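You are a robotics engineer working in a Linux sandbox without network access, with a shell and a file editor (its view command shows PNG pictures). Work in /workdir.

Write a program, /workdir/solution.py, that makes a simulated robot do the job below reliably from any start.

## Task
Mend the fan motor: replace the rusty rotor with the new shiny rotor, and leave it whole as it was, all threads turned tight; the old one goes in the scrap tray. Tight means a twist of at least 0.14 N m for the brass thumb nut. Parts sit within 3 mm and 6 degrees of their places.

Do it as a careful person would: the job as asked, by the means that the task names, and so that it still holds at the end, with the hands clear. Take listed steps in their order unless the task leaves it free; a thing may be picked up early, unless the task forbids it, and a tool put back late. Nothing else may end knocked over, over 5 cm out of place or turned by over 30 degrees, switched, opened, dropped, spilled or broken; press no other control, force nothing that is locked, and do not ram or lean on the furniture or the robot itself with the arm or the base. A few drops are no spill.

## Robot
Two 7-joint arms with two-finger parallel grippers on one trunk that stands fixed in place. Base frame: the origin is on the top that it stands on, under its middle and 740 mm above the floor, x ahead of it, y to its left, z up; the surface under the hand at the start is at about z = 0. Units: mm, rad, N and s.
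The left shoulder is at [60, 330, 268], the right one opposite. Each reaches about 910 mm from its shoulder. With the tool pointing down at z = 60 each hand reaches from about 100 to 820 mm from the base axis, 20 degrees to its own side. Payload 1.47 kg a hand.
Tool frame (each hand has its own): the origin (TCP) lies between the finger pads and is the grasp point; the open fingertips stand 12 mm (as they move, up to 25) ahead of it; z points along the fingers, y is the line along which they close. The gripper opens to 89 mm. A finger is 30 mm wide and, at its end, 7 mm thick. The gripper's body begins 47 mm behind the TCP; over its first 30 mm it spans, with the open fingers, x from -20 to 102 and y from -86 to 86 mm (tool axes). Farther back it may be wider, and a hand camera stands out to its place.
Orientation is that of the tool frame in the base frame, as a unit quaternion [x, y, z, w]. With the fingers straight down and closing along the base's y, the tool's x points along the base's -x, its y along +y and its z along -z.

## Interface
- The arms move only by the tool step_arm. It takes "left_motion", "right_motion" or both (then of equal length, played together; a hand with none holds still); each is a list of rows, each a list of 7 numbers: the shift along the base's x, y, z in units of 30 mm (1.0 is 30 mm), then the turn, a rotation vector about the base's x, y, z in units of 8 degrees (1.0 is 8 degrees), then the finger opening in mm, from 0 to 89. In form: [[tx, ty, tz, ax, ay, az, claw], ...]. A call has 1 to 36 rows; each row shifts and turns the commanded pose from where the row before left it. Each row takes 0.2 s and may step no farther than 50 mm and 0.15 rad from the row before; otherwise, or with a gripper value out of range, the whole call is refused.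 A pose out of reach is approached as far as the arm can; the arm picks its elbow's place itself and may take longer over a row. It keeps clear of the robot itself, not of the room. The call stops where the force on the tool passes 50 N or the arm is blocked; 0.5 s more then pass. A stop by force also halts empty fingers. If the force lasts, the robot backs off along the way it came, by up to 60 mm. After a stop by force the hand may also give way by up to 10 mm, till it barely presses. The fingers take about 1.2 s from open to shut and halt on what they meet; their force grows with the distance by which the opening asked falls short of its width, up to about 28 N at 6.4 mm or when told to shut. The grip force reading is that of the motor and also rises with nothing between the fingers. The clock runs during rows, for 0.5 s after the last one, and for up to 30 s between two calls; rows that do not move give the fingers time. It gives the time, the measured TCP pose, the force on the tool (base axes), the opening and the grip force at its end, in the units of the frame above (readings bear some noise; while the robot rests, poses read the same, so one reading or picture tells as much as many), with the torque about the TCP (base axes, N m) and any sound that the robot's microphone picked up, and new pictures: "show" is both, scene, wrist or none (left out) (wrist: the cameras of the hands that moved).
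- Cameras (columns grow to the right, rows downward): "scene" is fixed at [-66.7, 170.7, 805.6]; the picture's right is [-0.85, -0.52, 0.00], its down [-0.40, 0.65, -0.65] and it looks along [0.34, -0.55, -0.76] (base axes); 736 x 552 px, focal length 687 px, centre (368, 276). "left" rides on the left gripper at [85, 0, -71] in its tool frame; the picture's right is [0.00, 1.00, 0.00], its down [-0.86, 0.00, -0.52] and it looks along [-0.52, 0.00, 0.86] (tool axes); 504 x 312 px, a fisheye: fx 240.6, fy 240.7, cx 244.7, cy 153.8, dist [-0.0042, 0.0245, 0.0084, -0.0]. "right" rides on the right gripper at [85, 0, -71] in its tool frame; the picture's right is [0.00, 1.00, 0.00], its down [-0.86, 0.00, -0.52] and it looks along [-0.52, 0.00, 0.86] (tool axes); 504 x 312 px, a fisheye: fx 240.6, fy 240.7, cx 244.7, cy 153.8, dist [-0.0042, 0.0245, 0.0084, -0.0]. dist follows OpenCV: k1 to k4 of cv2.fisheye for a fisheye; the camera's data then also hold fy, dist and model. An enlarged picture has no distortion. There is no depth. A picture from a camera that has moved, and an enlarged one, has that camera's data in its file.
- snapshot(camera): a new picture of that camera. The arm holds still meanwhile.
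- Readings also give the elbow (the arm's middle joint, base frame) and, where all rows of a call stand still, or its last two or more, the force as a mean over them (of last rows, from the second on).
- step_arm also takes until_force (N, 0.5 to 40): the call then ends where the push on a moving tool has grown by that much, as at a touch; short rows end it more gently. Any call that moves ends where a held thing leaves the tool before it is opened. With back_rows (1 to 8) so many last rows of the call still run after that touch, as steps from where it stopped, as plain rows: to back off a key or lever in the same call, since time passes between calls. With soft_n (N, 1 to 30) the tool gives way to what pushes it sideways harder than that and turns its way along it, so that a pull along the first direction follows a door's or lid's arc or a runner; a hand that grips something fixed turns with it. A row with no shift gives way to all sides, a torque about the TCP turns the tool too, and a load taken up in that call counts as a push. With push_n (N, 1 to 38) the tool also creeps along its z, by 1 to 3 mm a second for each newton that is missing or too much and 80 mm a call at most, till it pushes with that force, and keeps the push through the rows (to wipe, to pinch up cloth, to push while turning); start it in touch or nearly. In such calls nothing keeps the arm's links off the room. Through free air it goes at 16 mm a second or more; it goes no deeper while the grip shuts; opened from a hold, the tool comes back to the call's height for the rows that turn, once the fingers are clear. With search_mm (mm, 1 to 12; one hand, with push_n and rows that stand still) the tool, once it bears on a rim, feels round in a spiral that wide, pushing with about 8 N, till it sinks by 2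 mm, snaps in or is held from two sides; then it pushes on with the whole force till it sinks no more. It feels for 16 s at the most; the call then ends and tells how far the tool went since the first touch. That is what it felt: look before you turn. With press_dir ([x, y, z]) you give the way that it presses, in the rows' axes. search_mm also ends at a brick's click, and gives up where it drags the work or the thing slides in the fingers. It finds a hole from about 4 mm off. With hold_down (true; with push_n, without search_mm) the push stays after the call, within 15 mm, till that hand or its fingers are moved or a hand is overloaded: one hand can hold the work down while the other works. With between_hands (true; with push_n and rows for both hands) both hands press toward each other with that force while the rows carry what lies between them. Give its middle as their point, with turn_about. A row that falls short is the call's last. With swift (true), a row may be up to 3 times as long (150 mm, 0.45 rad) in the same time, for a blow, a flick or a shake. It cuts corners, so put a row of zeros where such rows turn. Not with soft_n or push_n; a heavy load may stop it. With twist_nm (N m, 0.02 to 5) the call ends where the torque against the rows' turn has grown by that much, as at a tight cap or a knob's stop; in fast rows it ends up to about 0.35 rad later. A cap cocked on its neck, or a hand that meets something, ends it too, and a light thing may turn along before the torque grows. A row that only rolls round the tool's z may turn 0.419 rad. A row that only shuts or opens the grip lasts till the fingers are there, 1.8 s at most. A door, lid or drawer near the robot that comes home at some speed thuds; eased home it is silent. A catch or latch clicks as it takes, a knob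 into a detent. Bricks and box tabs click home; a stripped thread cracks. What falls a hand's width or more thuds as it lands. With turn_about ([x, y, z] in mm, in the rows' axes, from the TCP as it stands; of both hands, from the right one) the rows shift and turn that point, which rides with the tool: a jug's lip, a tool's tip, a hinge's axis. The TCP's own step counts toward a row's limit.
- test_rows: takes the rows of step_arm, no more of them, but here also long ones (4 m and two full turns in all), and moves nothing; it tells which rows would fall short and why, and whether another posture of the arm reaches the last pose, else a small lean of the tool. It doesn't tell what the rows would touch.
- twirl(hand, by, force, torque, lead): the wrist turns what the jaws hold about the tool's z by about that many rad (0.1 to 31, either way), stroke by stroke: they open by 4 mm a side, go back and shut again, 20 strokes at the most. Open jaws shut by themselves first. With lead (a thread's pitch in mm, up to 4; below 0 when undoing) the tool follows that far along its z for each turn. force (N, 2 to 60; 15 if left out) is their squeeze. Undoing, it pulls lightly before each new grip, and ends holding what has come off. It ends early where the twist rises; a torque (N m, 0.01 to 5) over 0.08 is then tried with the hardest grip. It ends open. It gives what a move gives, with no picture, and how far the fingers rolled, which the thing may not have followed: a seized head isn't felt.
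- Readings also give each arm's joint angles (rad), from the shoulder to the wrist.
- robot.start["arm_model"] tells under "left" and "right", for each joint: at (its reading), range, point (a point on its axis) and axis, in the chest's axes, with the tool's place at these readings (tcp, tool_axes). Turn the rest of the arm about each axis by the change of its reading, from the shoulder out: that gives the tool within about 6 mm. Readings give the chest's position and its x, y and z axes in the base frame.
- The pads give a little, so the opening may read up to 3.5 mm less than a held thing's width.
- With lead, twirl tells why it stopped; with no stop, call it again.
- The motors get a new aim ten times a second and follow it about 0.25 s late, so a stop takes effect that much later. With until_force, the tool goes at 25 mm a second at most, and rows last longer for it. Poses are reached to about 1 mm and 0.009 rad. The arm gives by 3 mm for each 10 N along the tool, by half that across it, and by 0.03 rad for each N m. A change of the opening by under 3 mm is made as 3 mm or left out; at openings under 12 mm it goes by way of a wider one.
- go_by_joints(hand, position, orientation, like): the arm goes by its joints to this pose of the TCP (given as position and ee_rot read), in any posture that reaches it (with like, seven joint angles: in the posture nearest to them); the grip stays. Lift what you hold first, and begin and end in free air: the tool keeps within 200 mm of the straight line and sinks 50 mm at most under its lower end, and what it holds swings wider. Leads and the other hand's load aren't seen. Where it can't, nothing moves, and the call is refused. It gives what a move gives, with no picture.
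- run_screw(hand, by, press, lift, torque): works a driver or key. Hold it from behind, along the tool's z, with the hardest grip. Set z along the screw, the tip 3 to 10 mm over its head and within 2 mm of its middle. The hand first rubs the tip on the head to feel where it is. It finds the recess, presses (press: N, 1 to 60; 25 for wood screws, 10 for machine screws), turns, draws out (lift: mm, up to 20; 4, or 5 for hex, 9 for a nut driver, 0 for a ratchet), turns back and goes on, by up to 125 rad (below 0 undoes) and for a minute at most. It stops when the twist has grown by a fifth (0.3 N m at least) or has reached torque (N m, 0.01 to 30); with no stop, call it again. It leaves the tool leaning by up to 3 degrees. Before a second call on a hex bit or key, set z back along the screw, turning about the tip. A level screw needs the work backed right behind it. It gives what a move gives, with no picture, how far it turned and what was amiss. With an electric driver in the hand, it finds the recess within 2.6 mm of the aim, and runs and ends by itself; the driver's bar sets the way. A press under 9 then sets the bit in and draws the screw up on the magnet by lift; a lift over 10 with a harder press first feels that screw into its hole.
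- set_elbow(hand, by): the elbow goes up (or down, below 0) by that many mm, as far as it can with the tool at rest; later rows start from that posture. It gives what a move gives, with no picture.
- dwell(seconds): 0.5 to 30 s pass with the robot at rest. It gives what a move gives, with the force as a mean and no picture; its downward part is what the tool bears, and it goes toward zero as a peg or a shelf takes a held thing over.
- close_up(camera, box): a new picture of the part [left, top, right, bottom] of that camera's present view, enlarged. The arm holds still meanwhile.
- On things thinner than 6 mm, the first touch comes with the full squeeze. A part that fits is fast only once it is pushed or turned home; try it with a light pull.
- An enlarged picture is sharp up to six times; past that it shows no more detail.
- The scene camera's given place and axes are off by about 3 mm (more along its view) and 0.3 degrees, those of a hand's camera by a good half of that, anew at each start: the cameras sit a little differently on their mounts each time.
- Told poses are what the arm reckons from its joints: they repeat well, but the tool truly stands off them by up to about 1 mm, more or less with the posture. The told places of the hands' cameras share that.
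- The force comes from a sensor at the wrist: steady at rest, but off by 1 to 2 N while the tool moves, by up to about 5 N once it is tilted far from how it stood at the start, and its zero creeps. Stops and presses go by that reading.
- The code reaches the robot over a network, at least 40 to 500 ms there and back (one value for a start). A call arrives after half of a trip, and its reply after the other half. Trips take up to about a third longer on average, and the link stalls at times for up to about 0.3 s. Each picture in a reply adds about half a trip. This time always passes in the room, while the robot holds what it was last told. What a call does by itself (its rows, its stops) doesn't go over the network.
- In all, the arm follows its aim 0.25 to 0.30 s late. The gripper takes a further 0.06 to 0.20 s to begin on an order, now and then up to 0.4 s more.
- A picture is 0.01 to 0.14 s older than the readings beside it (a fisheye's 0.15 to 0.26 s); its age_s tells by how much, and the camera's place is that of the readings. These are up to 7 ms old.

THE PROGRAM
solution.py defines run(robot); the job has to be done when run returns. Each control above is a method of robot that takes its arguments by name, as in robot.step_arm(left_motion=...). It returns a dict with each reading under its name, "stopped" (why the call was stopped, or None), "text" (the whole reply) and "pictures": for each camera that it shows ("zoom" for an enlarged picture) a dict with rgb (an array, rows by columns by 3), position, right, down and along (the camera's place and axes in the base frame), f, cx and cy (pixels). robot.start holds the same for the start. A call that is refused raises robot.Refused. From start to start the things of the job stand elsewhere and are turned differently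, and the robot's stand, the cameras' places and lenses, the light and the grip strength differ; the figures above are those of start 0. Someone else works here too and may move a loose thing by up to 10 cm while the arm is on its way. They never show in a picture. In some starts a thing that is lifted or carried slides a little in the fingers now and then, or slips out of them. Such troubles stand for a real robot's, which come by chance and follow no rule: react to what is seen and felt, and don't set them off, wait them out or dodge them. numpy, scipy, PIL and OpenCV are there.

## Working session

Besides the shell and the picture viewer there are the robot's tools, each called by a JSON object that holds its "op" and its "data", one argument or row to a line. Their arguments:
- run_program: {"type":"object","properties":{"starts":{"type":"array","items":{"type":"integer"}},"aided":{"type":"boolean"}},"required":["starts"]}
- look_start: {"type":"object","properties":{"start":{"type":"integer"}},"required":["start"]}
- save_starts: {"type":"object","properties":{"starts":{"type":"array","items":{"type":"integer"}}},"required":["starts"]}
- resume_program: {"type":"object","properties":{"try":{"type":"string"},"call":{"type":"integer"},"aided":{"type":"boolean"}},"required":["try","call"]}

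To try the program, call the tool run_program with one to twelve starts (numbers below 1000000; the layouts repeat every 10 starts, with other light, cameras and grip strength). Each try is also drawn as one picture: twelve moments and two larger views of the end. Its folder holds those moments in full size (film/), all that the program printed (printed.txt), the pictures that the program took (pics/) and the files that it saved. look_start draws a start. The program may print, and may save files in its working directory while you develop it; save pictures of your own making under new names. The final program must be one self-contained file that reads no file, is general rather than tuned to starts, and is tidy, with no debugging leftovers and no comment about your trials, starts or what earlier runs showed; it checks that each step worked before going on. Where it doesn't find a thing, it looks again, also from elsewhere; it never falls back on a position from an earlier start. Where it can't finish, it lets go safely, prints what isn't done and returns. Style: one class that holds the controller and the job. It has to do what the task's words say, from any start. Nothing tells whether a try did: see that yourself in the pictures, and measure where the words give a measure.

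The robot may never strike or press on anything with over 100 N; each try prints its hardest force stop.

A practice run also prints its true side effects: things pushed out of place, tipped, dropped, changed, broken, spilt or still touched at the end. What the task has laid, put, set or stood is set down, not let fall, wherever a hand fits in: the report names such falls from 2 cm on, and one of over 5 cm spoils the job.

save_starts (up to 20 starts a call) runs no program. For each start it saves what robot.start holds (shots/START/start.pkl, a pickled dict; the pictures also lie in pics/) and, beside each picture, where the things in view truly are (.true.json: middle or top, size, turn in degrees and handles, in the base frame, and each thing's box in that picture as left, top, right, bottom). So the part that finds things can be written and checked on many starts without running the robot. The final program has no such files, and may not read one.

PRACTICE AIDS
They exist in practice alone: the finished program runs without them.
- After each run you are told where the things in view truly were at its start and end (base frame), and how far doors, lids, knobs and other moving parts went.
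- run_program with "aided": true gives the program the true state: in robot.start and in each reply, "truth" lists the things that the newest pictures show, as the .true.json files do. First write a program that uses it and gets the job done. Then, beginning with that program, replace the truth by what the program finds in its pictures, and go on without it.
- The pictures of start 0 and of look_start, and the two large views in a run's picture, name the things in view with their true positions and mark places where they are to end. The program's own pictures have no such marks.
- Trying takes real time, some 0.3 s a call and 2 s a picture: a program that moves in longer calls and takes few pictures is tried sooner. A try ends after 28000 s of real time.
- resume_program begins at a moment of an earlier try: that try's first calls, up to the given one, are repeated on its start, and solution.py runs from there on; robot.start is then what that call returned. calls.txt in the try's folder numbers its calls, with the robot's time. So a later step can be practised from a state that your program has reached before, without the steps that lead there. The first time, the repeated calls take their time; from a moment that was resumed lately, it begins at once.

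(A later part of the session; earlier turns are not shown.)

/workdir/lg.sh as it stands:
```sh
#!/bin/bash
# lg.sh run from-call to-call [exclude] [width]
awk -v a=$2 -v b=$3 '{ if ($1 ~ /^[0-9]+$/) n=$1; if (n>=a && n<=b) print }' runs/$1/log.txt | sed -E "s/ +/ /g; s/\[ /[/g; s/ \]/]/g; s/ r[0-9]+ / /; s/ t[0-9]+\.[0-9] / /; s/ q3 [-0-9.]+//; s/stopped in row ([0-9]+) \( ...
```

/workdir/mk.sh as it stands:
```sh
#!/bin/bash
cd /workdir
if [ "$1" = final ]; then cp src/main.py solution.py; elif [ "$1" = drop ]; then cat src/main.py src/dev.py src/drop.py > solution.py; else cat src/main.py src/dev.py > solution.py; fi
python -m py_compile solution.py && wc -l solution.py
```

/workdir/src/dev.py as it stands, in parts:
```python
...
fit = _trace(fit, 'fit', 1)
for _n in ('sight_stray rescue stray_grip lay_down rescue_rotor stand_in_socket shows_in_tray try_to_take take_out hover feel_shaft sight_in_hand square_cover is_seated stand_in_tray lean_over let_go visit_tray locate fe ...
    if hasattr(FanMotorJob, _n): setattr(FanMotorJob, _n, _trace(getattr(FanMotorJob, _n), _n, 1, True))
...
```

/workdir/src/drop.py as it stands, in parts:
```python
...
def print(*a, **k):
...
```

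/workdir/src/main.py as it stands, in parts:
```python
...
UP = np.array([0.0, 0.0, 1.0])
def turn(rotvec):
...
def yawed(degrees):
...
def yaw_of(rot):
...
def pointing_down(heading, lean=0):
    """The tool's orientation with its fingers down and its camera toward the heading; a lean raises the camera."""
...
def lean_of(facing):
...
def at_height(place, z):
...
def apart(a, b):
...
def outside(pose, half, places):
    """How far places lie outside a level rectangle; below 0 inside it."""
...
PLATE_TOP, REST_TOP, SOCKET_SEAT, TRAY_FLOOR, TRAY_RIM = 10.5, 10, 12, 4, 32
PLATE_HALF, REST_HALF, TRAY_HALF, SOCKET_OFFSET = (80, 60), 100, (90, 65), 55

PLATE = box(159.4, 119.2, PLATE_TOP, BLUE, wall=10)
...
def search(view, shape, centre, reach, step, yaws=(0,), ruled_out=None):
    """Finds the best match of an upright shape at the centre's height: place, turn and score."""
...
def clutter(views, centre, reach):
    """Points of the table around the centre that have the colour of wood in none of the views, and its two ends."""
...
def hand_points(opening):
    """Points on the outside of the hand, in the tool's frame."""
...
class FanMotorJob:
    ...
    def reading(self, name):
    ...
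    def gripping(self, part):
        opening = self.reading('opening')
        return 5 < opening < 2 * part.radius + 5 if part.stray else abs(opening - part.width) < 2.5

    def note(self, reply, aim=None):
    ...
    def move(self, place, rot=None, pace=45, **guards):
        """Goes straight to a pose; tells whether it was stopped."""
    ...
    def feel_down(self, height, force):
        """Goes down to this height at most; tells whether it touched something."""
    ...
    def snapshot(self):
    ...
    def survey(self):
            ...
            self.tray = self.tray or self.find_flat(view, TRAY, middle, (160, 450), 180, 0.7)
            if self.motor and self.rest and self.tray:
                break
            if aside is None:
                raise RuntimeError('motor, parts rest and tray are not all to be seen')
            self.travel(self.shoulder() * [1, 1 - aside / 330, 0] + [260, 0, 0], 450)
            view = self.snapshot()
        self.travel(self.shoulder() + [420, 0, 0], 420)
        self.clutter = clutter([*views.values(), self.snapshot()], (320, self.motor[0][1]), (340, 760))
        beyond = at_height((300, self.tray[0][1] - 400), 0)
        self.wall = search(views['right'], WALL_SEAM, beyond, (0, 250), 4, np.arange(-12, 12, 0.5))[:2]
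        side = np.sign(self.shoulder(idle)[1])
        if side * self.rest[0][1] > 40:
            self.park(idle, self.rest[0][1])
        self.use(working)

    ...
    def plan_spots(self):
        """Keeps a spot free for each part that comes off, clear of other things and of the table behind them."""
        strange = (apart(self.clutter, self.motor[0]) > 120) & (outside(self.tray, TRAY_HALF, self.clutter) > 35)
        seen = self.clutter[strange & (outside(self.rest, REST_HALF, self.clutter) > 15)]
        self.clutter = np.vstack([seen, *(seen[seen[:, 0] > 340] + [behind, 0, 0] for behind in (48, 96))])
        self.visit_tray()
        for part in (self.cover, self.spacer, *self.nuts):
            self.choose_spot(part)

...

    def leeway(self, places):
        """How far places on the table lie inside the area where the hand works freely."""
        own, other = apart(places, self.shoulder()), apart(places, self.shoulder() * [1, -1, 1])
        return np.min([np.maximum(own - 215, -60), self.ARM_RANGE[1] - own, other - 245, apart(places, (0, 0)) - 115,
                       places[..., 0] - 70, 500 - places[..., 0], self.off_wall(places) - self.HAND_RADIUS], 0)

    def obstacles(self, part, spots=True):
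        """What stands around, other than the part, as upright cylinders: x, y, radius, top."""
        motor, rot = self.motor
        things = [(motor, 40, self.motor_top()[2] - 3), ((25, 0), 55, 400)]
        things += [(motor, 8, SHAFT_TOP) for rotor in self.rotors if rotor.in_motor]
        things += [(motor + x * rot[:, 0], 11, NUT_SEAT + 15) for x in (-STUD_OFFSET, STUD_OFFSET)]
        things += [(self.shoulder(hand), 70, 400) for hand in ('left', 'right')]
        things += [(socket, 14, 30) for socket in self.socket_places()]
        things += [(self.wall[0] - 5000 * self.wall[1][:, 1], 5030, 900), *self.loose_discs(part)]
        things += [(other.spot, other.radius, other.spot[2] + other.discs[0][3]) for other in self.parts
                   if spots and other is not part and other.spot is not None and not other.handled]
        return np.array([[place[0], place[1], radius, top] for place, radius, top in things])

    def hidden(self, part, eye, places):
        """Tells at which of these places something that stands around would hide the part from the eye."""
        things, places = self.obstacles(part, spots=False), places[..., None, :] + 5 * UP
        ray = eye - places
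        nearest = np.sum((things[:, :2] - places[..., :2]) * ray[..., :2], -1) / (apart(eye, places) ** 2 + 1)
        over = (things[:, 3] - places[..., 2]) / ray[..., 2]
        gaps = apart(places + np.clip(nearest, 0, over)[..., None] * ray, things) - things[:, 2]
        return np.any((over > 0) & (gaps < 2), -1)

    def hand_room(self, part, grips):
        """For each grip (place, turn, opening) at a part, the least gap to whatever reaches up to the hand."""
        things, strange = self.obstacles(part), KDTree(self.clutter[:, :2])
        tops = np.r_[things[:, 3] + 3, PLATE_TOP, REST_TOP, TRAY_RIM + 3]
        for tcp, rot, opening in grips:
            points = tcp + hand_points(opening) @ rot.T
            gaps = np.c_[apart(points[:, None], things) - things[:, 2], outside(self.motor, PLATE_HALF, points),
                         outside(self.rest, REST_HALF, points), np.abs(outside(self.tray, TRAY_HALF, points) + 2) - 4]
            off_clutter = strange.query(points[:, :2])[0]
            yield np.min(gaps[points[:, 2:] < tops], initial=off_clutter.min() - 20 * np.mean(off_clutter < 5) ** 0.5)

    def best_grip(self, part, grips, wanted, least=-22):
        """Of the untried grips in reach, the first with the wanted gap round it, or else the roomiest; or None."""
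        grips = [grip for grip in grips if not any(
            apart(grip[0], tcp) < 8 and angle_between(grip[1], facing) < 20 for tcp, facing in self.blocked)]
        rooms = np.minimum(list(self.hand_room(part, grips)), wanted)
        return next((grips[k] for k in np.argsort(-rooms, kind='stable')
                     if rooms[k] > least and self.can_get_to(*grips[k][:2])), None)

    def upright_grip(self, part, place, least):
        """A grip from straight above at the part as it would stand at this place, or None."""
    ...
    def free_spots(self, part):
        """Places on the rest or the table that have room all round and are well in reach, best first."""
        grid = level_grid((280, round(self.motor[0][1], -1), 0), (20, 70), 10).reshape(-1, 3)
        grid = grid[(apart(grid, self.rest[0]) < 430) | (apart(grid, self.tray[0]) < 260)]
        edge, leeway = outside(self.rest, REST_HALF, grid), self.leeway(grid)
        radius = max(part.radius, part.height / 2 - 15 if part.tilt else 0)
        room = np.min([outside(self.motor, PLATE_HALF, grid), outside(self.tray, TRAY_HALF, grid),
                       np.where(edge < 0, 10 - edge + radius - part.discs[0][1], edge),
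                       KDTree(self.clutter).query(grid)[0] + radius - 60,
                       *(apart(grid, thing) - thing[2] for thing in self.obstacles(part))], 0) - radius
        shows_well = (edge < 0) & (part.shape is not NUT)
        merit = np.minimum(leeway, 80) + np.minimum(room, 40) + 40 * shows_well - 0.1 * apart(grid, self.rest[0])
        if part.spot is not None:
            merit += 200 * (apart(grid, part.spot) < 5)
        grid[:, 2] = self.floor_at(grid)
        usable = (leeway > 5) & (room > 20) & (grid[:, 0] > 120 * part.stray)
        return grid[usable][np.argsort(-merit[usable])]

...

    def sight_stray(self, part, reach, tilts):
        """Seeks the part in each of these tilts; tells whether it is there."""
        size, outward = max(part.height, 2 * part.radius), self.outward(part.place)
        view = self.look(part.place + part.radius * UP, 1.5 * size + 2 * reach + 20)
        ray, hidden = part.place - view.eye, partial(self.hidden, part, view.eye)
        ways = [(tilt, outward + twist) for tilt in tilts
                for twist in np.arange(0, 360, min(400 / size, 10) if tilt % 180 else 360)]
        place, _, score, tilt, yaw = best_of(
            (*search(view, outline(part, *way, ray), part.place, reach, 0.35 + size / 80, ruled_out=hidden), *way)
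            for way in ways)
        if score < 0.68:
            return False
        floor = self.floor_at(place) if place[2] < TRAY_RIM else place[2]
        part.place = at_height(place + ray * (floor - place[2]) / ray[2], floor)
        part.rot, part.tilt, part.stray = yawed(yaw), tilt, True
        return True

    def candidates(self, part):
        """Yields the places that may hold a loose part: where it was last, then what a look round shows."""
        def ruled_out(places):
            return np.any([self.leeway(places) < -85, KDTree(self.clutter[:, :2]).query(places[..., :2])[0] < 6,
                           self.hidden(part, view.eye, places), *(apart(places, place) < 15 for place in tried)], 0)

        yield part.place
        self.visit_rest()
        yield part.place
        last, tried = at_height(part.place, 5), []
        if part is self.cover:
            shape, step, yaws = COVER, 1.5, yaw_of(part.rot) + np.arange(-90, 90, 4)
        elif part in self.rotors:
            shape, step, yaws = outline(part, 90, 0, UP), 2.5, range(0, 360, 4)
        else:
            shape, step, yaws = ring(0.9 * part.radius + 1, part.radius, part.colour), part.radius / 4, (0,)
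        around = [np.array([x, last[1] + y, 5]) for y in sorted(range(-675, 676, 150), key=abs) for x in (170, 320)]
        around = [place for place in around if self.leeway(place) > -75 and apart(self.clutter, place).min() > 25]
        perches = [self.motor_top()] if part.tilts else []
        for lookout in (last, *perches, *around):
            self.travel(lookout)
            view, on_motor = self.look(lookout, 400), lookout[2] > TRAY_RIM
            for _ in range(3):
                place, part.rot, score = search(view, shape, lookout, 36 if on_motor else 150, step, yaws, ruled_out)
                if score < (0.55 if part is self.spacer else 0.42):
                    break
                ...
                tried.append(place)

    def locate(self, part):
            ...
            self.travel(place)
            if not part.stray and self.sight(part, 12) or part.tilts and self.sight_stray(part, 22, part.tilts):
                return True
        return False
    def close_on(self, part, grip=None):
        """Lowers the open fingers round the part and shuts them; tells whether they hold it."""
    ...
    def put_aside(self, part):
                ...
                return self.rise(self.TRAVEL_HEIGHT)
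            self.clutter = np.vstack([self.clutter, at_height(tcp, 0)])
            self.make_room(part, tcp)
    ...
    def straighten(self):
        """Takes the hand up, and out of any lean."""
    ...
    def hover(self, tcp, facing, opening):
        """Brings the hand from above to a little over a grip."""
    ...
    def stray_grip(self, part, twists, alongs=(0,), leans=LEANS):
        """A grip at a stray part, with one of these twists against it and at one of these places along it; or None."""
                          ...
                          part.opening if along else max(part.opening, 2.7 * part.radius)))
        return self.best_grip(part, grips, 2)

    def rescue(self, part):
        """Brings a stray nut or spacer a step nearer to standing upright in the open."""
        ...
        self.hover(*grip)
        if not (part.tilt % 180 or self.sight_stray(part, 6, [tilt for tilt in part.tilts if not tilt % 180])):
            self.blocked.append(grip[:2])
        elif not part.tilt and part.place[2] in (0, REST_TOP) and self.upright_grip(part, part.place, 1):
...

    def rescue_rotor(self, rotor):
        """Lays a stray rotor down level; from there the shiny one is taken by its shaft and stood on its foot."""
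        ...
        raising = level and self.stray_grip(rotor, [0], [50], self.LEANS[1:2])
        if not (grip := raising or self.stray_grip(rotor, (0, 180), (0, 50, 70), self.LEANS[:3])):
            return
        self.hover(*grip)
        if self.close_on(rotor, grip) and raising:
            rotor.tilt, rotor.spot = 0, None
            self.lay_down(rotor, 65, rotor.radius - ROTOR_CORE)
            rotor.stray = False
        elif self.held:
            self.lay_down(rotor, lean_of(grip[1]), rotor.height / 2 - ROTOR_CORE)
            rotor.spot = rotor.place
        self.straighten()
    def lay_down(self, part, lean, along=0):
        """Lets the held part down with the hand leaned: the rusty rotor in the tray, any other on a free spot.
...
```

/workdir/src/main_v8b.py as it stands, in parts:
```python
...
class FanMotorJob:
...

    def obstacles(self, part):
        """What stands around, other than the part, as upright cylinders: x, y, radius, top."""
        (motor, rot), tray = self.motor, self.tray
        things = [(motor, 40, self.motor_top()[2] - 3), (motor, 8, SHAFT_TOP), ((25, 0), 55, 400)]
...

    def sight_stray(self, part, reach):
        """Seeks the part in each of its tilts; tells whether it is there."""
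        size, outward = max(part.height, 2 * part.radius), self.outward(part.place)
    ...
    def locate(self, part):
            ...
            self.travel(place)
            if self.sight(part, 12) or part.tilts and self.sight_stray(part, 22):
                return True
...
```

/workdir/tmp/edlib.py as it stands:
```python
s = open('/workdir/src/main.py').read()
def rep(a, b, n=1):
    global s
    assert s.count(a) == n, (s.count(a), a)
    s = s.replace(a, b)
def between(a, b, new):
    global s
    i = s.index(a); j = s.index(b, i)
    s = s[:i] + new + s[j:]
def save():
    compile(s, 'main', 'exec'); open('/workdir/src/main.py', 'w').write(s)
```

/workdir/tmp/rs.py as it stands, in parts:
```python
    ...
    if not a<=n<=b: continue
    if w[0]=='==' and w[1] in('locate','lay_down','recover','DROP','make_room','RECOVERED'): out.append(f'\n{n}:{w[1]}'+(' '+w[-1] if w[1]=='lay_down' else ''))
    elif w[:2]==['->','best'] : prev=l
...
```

```bash
cd /workdir && cat tmp/slips.py; python tmp/slips.py | cut -c1-200
```

```text
import glob,re
tot=0
for d in sorted(glob.glob('runs/0*_start*')):
    try: L=open(d+'/log.txt').read().split('\n')
    except: continue
    if not any(l.startswith('== survey') for l in L): continue
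    tot+=1
    last=None; part=None; prev=None; g=None
    for l in L:
        if l.startswith('== close_on'): part=' '.join(l.split()[2:4])[:12]
        m=re.match(r'\s+(\d+) (\w+) t([\d.]+) r\d+ (\[[^]]*\])',l)
        if 'close_on => True' in l and prev: g=prev
        if m:
            if 'left the tool' in l: print(d[5:],m[1],part,m[2],'from',prev[4],'to',m[4],'dt %.1f'%(float(m[3])-float(g[3])) if g else '')
            prev=m
print(tot)
012_start30 333 first nut step15 from [ 210.7 -239.1  147.2] to [ 211.5 -239.5  149.1] dt 79.6
015_start45 57 first nut go_b from [186.3 -35.9 280. ] to [169.9  43.8 280. ] dt 76.9
015_start48 107 cover step2 from [ 232.3 -303.   144.6] to [ 231.2 -303.2  182.4] dt 2.6
015_start49 113 cover step2 from [226.4  43.3 144.9] to [225.8  44.1 175.5] dt 1.9
017_start64 236 shiny rotor step4 from [282.9 330.4 157.6] to [282.9 330.1 249.1] dt 2.7
017_start64 297 cover step1 from [280.  578.5  55.4] to [279.8 578.2  79.3] dt 1.5
017_start67 89 second nut step4 from [ 215.2 -368.7  164.1] to [ 215.1 -368.4  278.9] dt 64.6
017_start67 158 spacer step16 from [160.5 -28.6  86.3] to [160.3 -29.1  65.5] dt 16.4
018_start64 203 spacer step1 from [160.6 609.4  31. ] to [160.4 609.5  55.7] dt 1.8
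031_start67 229 cover step6 from [ 328.4 -468.8   79.6] to [ 328.5 -469.2  212.1] dt 3.2
031_start80 51 first nut step4 from [ 209.5 -240.5  164. ] to [ 208.7 -240.5  278.2] dt 65.9
031_start87 257 second nut step7 from [269.6  79.4  53.1] to [269.5  79.4 173.7] dt 3.2
034_start101 377 first nut step5 from [ 249.4 -189.8  279.9] to [ 249.7 -189.9  279.5] dt 168.1
034_start92 1771 spacer step2 from [ 260.7 -280.9  126.3] to [ 260.4 -280.7  201.6] dt 3.6
034_start94 338 first nut go_b from [350.8 669.9 279.3] to [341.9 482.7 303.7] dt 5.9
034_start94 363 first nut step5 from [345.8 671.9 280.5] to [345.4 672.7  87.3] dt 22.2
034_start97 53 first nut go_b from [ 194.3 -275.2  280.6] to [171.2 -56.6 279.6] dt 67.5
034_start97 170 first nut step5 from [292.9  11.7 280. ] to [293.5  11.5  81. ] dt 18.8
034_start97 448 second nut step7 from [269.6  80.3  53.5] to [269.8  79.7 279.1] dt 3.7
034_start99 56 first nut go_b from [244.7  87.9 280.2] to [297.  326.4 281.8] dt 70.4
036_start110 111 cover go_b from [ 208.6 -288.7  280.3] to [232.5 -71.3 286.7] dt 6.7
037_start130 110 cover step3 from [ 206.6 -288.3  206.2] to [ 207.3 -288.6  280.9] dt 4.6
038_start135 148 rusty rotor go_b from [ 209.5 -259.5  281. ] to [ 278.9 -504.3  285.4] dt 6.1
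039_start153 163 second nut go_b from [ 199.8 -191.1  280.1] to [ 284.3 -266.7  293.9] dt 67.3
042_start152 150 second nut step7 from [ 356.5 -239.7   68.1] to [ 356.6 -239.    76.2] dt 2.5
042_start154 219 second nut step2 from [159.6 283.3  38.8] to [162.1 281.   44.1] dt 110.9
129
```

```bash
cd /workdir && python tmp/rs.py 042_start158 63 257 | cut -c1-300; python tmp/rs.py 042_start157 58 370| cut -c1-300; ./lg.sh 042_start159 84 90
```

```text
63:DROP Tthum(352,-285,8,0,178) Tthum(351,-284,8,5,180) 
65:recover 
67:locate 70:stray-[297 -438 0]0.21 78:stray-[298 -439 0]0.21 84:stray+[351 -284 0]0.93 t0 y8 sgrip([348 -292 30] yaw67/tilt45 32) 91:stray+[351 -283 0]1.00 t0 y9 Tthum(352,-285,8,5,180) close+ 
94:lay_down 45.00 Tthum(352,-284,33,5,180) touch@30 Tthum(350,-599,8,25,180) 
106:locate 109:stray+[350 -599 0]0.92 t180 y-43 sgrip([355 -604 27] yaw-43/tilt0 32) 115:stray-[344 -604 0]-1.00 
117:make_room 
117:locate 120:stray+[350 -600 0]0.92 t0 y-43 sgrip([353 -602 31] yaw-42/tilt25 32) 126:stray-[345 -605 0]-1.00 
128:make_room 
128:locate 131:stray+[350 -599 0]0.91 t180 y-43 sgrip([344 -594 27] yaw-42/tilt0 32) 137:stray-[344 -604 0]-1.00 
139:make_room 
139:locate 142:stray+[350 -599 0]0.92 t180 y-43 sgrip([347 -597 31] yaw-42/tilt25 32) 148:stray+[349 -598 0]0.86 t180 y-43 Tthum(349,-600,8,25,180) close+ 
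151:lay_down 66 Tthum(349,-600,32,25,180) touch@28 Tthum(163,-669,13,90,141) Tthum(170,-666,8,86,180) 
163:locate 166:stray+[169 -666 0]0.90 t0 y-74 sgrip([171 -673 27] yaw-73/tilt0 32) 172:stray-[164 -671 0]-1.00 
174:make_room 
174:locate 177:stray+[169 -665 0]0.92 t180 y-72 sgrip([170 -668 31] yaw-71/tilt25 32) 183:stray-[163 -670 0]-1.00 
185:make_room 
185:locate 188:stray+[169 -666 0]0.91 t0 y-72 sgrip([167 -659 27] yaw-71/tilt0 32) 194:stray-[164 -671 0]-1.00 
196:make_room 
196:locate 199:stray+[169 -665 0]0.92 t180 y-72 sgrip([168 -662 31] yaw-71/tilt25 32) 205:stray+[169 -666 0]0.83 t0 y-72 ugrip([169 -666 28] yaw-26/tilt0 32) 
208:locate sight+ ugrip([170 -666 28] yaw-26/tilt0 32) sight+ close+ Tthum(170,-665,32,86,180) Tthum(170,-665,33,86,180) ugrip([350 -600 28] yaw-103/tilt0 32) touch@27 Tthum(351,-596,8,10,180) 
229:RECOVERED sight+ close+ ugrip([220 -660 28] yaw-64/tilt0 32)

58:DROP Tthum(214,-208,8,112,180) 
60:recover 
62:locate 65:stray-[198 -125 10]0.19 71:stray-[200 -130 10]0.19 77:stray+[213 -207 0]0.91 t180 y39 sgrip([211 -204 31] yaw-50/tilt25 32) 84:stray+[213 -207 0]0.80 t180 y39 Tthum(214,-207,8,113,180) close+ 
87:lay_down 66 Tthum(214,-207,32,113,180) touch@28 Tthum(278,-690,13,-29,139) 
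100:locate 103:stray+[272 -688 0]0.93 t0 y-59 sgrip([276 -694 27] yaw-58/tilt0 32) 109:stray-[267 -694 0]-1.00 
111:make_room 
111:locate 114:stray+[272 -688 0]0.95 t0 y-59 sgrip([274 -692 31] yaw-59/tilt25 32) 120:stray-[267 -694 0]-1.00 
122:make_room 
122:locate 125:stray+[271 -688 0]0.90 t180 y-59 sgrip([268 -682 27] yaw-59/tilt0 32) 131:stray-[266 -694 0]-1.00 
133:make_room 
133:locate 136:stray+[271 -688 0]0.92 t180 y-59 sgrip([270 -686 31] yaw-59/tilt25 32) 142:stray+[272 -689 0]0.83 t0 y-59 ugrip([272 -689 28] yaw-89/tilt0 32) 
145:locate sight+ ugrip([272 -689 28] yaw-89/tilt0 32) sight+ Tthum(271,-689,8,-24,180) close+ Tthum(272,-689,33,-24,180) ugrip([300 10 28] yaw-170/tilt0 32) touch@28 Tthum(304,11,8,-105,180) 
170:RECOVERED sight+ close+ 
198:DROP Tthum(198,-127,18,130,180) 
200:recover 
202:locate 205:stray-[170 -73 10]0.08 211:stray-[171 -74 10]0.07 217:stray+[198 -127 10]0.70 t180 y56 sgrip([194 -133 37] yaw55/tilt0 32) 223:stray-[192 -132 10]-1.00 
225:make_room 
225:locate sight+ 
228:locate 231:stray+[198 -127 10]0.72 t180 y56 sgrip([191 -126 37] yaw-4/tilt0 32) touch@86 238:stray-[197 -130 10]0.25 
240:make_room 
240:locate sight+ 
243:locate 246:stray+[198 -127 10]0.75 t180 y56 sgrip([191 -126 37] yaw175/tilt0 32) 253:stray+[198 -127 10]0.95 t180 y56 Tthum(199,-127,18,130,180) close+ 
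256:lay_down 66 Tthum(199,-128,43,130,180) touch@28 Tthum(413,-640,13,-40,114) Tthum(394,-649,8,-107,0) 
269:locate 272:stray+[393 -648 0]0.93 t0 y-42 sgrip([399 -653 27] yaw-41/tilt0 32) 278:stray-[388 -654 0]-1.00 
280:make_room 
280:locate 283:stray+[393 -648 0]0.94 t0 y-44 sgrip([396 -650 31] yaw-43/tilt25 32) 289:stray-[388 -653 0]-1.00 
291:make_room 
291:locate 294:stray+[394 -649 0]0.95 t0 y-44 sgrip([389 -644 27] yaw-43/tilt0 32) 300:stray-[388 -654 0]-1.00 
302:make_room 
302:locate 305:stray+[393 -648 0]0.93 t0 y-44 sgrip([391 -646 31] yaw-43/tilt25 32) 311:stray+[393 -648 0]0.90 t0 y-44 ugrip([393 -648 28] yaw-73/tilt0 32) 
314:locate sight+ ugrip([394 -648 28] yaw-73/tilt0 32) sight+ Tthum(395,-649,8,-107,0) close+ Tthum(394,-650,32,-107,0) ugrip([280 90 28] yaw122/tilt0 32) touch@28 Tthum(280,90,8,89,0) 
339:RECOVERED sight+ close+ ugrip([130 -80 65] yaw-45/tilt0 40) touch@65 Tend(131,-79,31,-126,0) sight+ close+
 84 go_b [281.6 502.5 280.3] yaw37.8 F [-0.3 0.5 -0.2] T [-0.08 -0.05 0.01] op 31.9 0.1 
== sight_stray first nut 22 (0 48 90 180)
 86 close_up [206, 39, 290, 123]
 -> best ([279.25 507.87 0.] yaw0.0 0.90 180 37.77) {0: 0.87, 48: 0.83, 180: 0.9, 90: 0.83}
 -> sight_stray => True
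 -> locate => True
== try_to_take first nut
== rescue first nut
== stray_grip first nut list12
== locate first nut
 87 go_b [279.5 507.4 280.2] yaw39.0/tilt0.1 F [-0.4 0.4 -0.2] T [-0.05 -0.07 0.] op 31.9 0.1 
== sight_stray first nut 22 (0 48 90 180)
 89 close_up [205, 40, 289, 124]
 -> best ([279.25 507.87 0.] yaw0.0 0.90 180 39.05) {0: 0.89, 48: 0.79, 180: 0.9, 90: 0.78}
 -> sight_stray => True
 -> locate => True
== try_to_take first nut
== rescue first nut
== stray_grip first nut list12
== locate first nut
 90 go_b [279.6 507.4 280.2] yaw38.9/tilt0.1 F [-0.2 0.3 -0.2] T [-0.03 -0.04 0.] op 31.9 0.1 
== sight_stray first nut 22 (0 48 90 180)
```

```bash
cd /workdir && cat > tmp/tpfp.py <<'E'
import glob,re,collections,numpy as np
key={'nut':'brass thumb nut','spacer':'nylon spacer'}
S=collections.defaultdict(list)
for d in sorted(glob.glob('runs/0[2-9]*_start*')):
    if int(d[5:8])<27: continue
    try: L=open(d+'/log.txt').read().split('\n')
    except: continue
    T={}; name=None; z=0
    for l in L:
        w=l.split()
        if not w: continue
        if w[0].isdigit() and w[1][:4] in('step','go_b'): z=float(re.search(r'\[([^]]*)\]',l)[1].split()[2])
        if w[0]=='T': T[l.split('(')[0].strip()[2:]]=[eval(x) for x in re.findall(r'\([^)]*\)',l)]
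        if l.startswith('== sight_stray'): name=re.match(r'== sight_stray (\D+)',l)[1].strip()
        if w[:2]==['->','best'] and name and '{' in l:
            m=re.search(r'\(\[(.*)\] yaw\S+ (\S+) (\S+) (\S+)\)',l); p=np.array([float(v) for v in m[1].split()]); s=float(m[2])
            ts=T.get(key.get(name.split()[-1],name))
            if ts and s>0.5:
                dist=min(np.hypot(t[0]-p[0],t[1]-p[1]) for t in ts)
                S[name.split()[-1] if 'nut' in name else name,'far' if z>200 else 'near',dist<(40 if 'rotor' in name else 10)].append((s,d[5:],tuple(np.round(p/15))))
            name=None
for k in sorted(S):
    u={}
    for s,d,p in S[k]: u.setdefault((d,p),[]).append(s)
    print(k,' '.join('%.2f'%v for v in sorted((min if k[2] else max)(x) for x in u.values()))[:420] if k[2] else ' '.join('%.2f'%v for v in sorted((max(x) for x in u.values()),reverse=True))[:200])
E
python tmp/tpfp.py
```

```text
('nut', 'far', np.False_) 0.71 0.68 0.68 0.52 0.52
('nut', 'far', np.True_) 0.60 0.68 0.70 0.82 0.87 0.87 0.88 0.89 0.90 0.90 0.90 0.90 0.90 0.91 0.91 0.91 0.92 0.92 0.92 0.92 0.93 0.93 0.93 0.93 0.94 0.94 0.94 0.94 0.95 0.95 0.95 0.95 0.95 0.95 0.96 0.97 0.97 0.99 0.99 0.99 0.99 0.99 1.00 1.00 1.00
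('nut', 'near', np.False_) 0.94
('nut', 'near', np.True_) 0.55 0.56 0.75 0.75 0.77 0.77 0.77 0.78 0.80 0.80 0.82 0.83 0.83 0.83 0.84 0.84 0.84 0.85 0.85 0.85 0.85 0.85 0.86 0.88 0.88 0.89 0.90 0.91 0.92 0.94 0.94 0.95 0.95 0.95 0.96 0.96 0.96 0.97 0.97 0.97 0.97 0.98 0.98 0.98 0.98 0.98 0.99 0.99 0.99 0.99 1.00 1.00 1.00 1.00
('rusty rotor', 'far', np.False_) 0.63 0.63 0.62 0.60 0.59 0.59 0.58 0.58 0.57 0.57 0.57 0.56 0.55 0.55 0.54 0.54 0.53 0.53 0.53 0.52 0.52 0.51
('rusty rotor', 'far', np.True_) 0.51 0.52 0.54 0.57 0.58 0.63 0.88 0.90 0.94 0.95 0.96
('shiny rotor', 'far', np.False_) 0.73 0.65 0.59 0.58 0.57 0.55 0.54 0.54 0.53 0.53 0.53 0.53 0.52 0.52 0.51 0.51 0.51 0.51 0.51
('shiny rotor', 'far', np.True_) 0.51 0.58 0.59 0.70 0.72 0.73 0.79 0.82 0.83 0.83 0.85 0.85 0.86 0.87 0.87 0.91 0.91 0.92 0.93 0.93
('spacer', 'far', np.False_) 0.81 0.74 0.72 0.72 0.70 0.69 0.68 0.65 0.65 0.65 0.64 0.63 0.58 0.57 0.55 0.53 0.51
('spacer', 'far', np.True_) 0.82 0.96
('spacer', 'near', np.True_) 0.79 0.82 0.94
```

```bash
cd /workdir/tmp && cp ../src/main.py ../src/main_v9a.py && cat > e83.py <<'E'
from edlib import *
rep('''        strange = (apart(self.clutter, self.motor[0]) > 120) & (outside(self.tray, TRAY_HALF, self.clutter) > 35)
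        seen = self.clutter[strange & (outside(self.rest, REST_HALF, self.clutter) > 15)]
        self.clutter = np.vstack([seen, *(seen[seen[:, 0] > 340] + [behind, 0, 0] for behind in (48, 96))])
''','''        seen = self.clutter.data
        seen = seen[(apart(seen, self.motor[0]) > 120) & (outside(self.tray, TRAY_HALF, seen) > 35)
                    & (outside(self.rest, REST_HALF, seen) > 15)]
        self.clutter = KDTree(np.vstack([seen, *(seen[seen[:, 0] > 340] + [behind, 0, 0] for behind in (48, 96))]))
''')
rep("self.clutter = clutter([*views.values(), self.snapshot()], (320, self.motor[0][1]), (340, 760))",
    "self.clutter = KDTree(clutter([*views.values(), self.snapshot()], (320, self.motor[0][1]), (340, 760)))")
rep('''    def leeway(self, places):''','''    def off_clutter(self, places):
        return self.clutter.query(places * [1, 1, 0])[0]

    def leeway(self, places):''')
rep('''    def obstacles(self, part, spots=True):
        """What stands around, other than the part, as upright cylinders: x, y, radius, top."""
''','''    def obstacles(self, part):
        """What the part has to keep clear of, as upright cylinders: x, y, radius, top."""
''')
rep('''        things += [(other.spot, other.radius, other.spot[2] + other.discs[0][3]) for other in self.parts
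                   if spots and other is not part and other.spot is not None and not other.handled]
''','''        if part.in_motor or part is self.held and not part.stray:
            things += [(other.spot, other.radius, other.spot[2] + other.discs[0][3]) for other in self.parts
                       if other is not part and other.spot is not None and not other.handled]
''')
rep("self.obstacles(part, spots=False), places", "self.obstacles(part), places")
rep("        over = (things[:, 3] - places[..., 2]) / ray[..., 2]\n", "        over = np.minimum((things[:, 3] - places[..., 2]) / ray[..., 2], 1)\n")
between('    def hand_room(', '    def best_grip(', '''    def room_round(self, part, points):
        """The least level gap between these points and whatever, other than the part, reaches up to them."""
        things = self.obstacles(part)
        tops = np.r_[things[:, 3] + 3, PLATE_TOP, REST_TOP, TRAY_RIM + 3]
        gaps = np.c_[apart(points[:, None], things) - things[:, 2], outside(self.motor, PLATE_HALF, points),
                     outside(self.rest, REST_HALF, points), np.abs(outside(self.tray, TRAY_HALF, points) + 2) - 4]
        strange = self.off_clutter(points - np.outer(points[:, 2], (LEAFLET_SLANT * part.stray, 0, 0)))
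        return np.min(gaps[points[:, 2:] < tops], initial=strange.min() - 20 * np.mean(strange < 5) ** 0.5)

''')
rep('''        rooms = np.minimum(list(self.hand_room(part, grips)), wanted)
''','''        rooms = np.minimum([self.room_round(part, tcp + hand_points(opening) @ facing.T)
                            for tcp, facing, opening in grips], wanted)
''')
rep('''    def best_grip(self, part, grips, wanted, least=-22):
        """Of the untried grips in reach, the first with the wanted gap round it, or else the roomiest; or None."""
''','''    def best_grip(self, part, grips, wanted, least):
        """Of the untried grips (place, turn, opening) in reach, the first with the wanted room, or the roomiest."""
''')
rep("KDTree(self.clutter).query(grid)[0] + radius - 60", "self.off_clutter(grid) + radius - 60")
rep("KDTree(self.clutter[:, :2]).query(places[..., :2])[0] < 6,\n                           self.hidden(part, view.eye, places), *(",
    "self.off_clutter(places) < 6, self.hidden(part, view.eye, places),\n                           *(")
rep("apart(self.clutter, place).min() > 25", "self.off_clutter(place) > 25")
rep("self.clutter = np.vstack([self.clutter, at_height(tcp, 0)])", "self.clutter = KDTree([*self.clutter.data, at_height(tcp, 0)])")
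rep("PLATE_HALF, REST_HALF, TRAY_HALF, SOCKET_OFFSET = (80, 60), 100, (90, 65), 55\n",
    "PLATE_HALF, REST_HALF, TRAY_HALF, SOCKET_OFFSET, LEAFLET_SLANT = (80, 60), 100, (90, 65), 55, 0.3\n")
rep('''    def sight_stray(self, part, reach, tilts):
        """Seeks the part in each of these tilts;''','''    def sight_stray(self, part, reach):
        """Seeks the part in each of its tilts;''')
rep("for tilt in tilts\n", "for tilt in part.tilts\n")
rep("        if score < 0.68:\n", "        if score < (0.78 if part is self.spacer or part.place[2] > TRAY_RIM else 0.68):\n")
rep("self.sight_stray(part, 22, part.tilts)", "self.sight_stray(part, 22)")
rep('''        opening = self.reading('opening')
        return 5 < opening < 2 * part.radius + 5 if part.stray else abs(opening - part.width) < 2.5
''','''        least, most = (min(part.width, 12), 2 * part.radius + 2.5) if part.stray else (part.width, part.width)
        return least - 2.5 < self.reading('opening') < most + 2.5
''')
rep("        return self.best_grip(part, grips, 2)\n", "        return self.best_grip(part, grips, 2, -3)\n")
between('    def rescue(self, part):', '    def rescue_rotor(', '''    def drag_free(self, part):
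        """Drags a part that is hemmed in toward the open, under the tips of the shut fingers."""
        outward, top = self.outward(part.place), part.place + (2 * part.radius if part.tilt else part.height) * UP
        way = max((yawed(outward + twist)[:, 0] for twist in range(0, 360, 15)),
                  key=lambda way: self.room_round(part, part.place + [8 * way + UP]))
        facings = [turn(yawed(outward)[:, 1] * np.radians(lean)) @ pointing_down(outward + twist)
                   for lean, twist in product((0, 15, -25, -45), self.TWISTS)]
        grips = [(top + aside * way - self.FINGERS * facing[:, 2], facing, 0) for facing in facings for aside in (4, 12)]
        if part.place[2] < TRAY_RIM and (grip := self.best_grip(part, grips, 2, -4)):
            self.hover(*grip)
            if self.feel_down(grip[0][2] - 6, 2) and self.aim[0][2] < grip[0][2] + 7:
                self.move(self.aim[0] + 35 * way, pace=5, push_n=3)
            self.blocked.append(grip[:2])

    def rescue(self, part):
        """Brings a stray nut or spacer a step nearer to standing upright in the open."""
        part.tilt %= 180
        if grip := self.upright_grip(part, part.place, 1):
            self.hover(*grip)
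            if self.sight_stray(part, 6) and not part.tilt and part.place[2] in (0, REST_TOP):
                part.stray = False
                return
        if grip := self.stray_grip(part, (0, 180, *sorted(range(-165, 180, 15), key=lambda twist: twist % 90))):
            self.hover(*grip)
        if grip and self.close_on(part, grip):
            toward = np.cos(np.radians(yaw_of(grip[1]) - yaw_of(part.rot)))
            top_rises = part.tilt == 180 or (abs(toward) if part is self.spacer else toward) > 0.95
            self.lay_down(part, min(lean_of(grip[1]) + part.tilt * top_rises, 66))
        else:
            self.straighten()
            self.drag_free(part)
        self.straighten()

''')
rep('''        if not (grip := raising or self.stray_grip(rotor, (0, 180), (0, 50, 70), self.LEANS[:3])):
            return
        self.hover(*grip)
        if self.close_on(rotor, grip) and raising:
''','''        if grip := raising or self.stray_grip(rotor, (0, 180), (0, 50, 70), self.LEANS[:3]):
            self.hover(*grip)
        if not (grip and self.close_on(rotor, grip)):
            self.straighten()
            self.drag_free(rotor)
        elif raising:
''')
rep("        elif self.held:\n            self.lay_down(rotor, lean_of", "        else:\n            self.lay_down(rotor, lean_of")
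save()
E
python e83.py && cd .. && grep -n "hand_room\|self.clutter" src/main.py src/dev.py; awk 'length>120' src/main.py; cat mkres.py tmp/xlib.py
```

```text
src/main.py:344:        self.motor = self.rest = self.tray = self.wall = self.sockets = self.clutter = None
src/main.py:612:        self.clutter = KDTree(clutter([*views.values(), self.snapshot()], (320, self.motor[0][1]), (340, 760)))
src/main.py:664:        seen = self.clutter.data
src/main.py:667:        self.clutter = KDTree(np.vstack([seen, *(seen[seen[:, 0] > 340] + [behind, 0, 0] for behind in (48, 96))]))
src/main.py:698:        return self.clutter.query(places * [1, 1, 0])[0]
src/main.py:969:            self.clutter = KDTree([*self.clutter.data, at_height(tcp, 0)])
        grips = [(top + aside * way - self.FINGERS * facing[:, 2], facing, 0) for facing in facings for aside in (4, 12)]
"""mkres.py RUN  |  mkres.py experiment.py RUN:CALL ... : builds solution.py that resumes with the job's state at those calls"""
import sys, pickle, zlib, base64
if len(sys.argv) < 3: print(' '.join('%d:%s(%s)' % k for k in pickle.load(open(f'runs/{sys.argv[1]}/states.pkl', 'rb'))[0])); sys.exit()
out = []
for a in sys.argv[2:]:
    run, n = a.split(':'); n = int(n)
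    states, start = pickle.load(open(f'runs/{run}/states.pkl', 'rb'))
    key = [k for k in states if k[0] == n][0]
    refused = k = 0
    for l in open(f'runs/{run}/log.txt'):
        w = l.split()
        if w and w[0].isdigit(): k = int(w[0])
        if 'REFUSED' in l and k < n: refused += 1
    t = [float(l.split()[1]) for l in open(f'runs/{run}/calls.txt') if l.split()[0] == str(n)][0]
    out.append((t, n, states[key], start)); print(run, key, 'call', n, t)
blob = base64.b64encode(zlib.compress(pickle.dumps(out), 9))
open('solution.py', 'w').write(open('src/main.py').read() + open('src/dev.py').read() + f'_RESUME = {blob!r}\n' + open(sys.argv[1]).read())
def _drop(self, part, place, height, heading=None, lean=0):
    place = at_height(place, 0)
    self.travel(place)
    heading = self.outward(place) + (heading or 0)
    self.roll_to(heading)
    self.reach(self.aim[0], pointing_down(heading, lean))
    self.move(at_height(place, height), pace=25)
    _w('#### DROP', part.name)
    self.recover()
def _try(self, step, part):
    try: self.persist(step, part); print('ok', part.name, self.robot.n)
    except RuntimeError as e: print(e, self.robot.n); self.let_go()
```

```bash
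cd /workdir/tmp && cat > e84.py <<'E'
from edlib import *
rep("[(top + aside * way - self.FINGERS * facing[:, 2], facing, 0) for facing in facings for aside in (4, 12)]",
    "[(top + off * way - self.FINGERS * facing[:, 2], facing, 0) for facing in facings for off in (4, 12)]")
save()
E
python e84.py && cd .. && sed -i "s/'sight_stray rescue /'drag_free sight_stray rescue /" src/dev.py && sed -i "s/'DROP','make_room'/'DROP','drag_free'/" tmp/rs.py && ./mk.sh drop
```

```text
1509 solution.py
```

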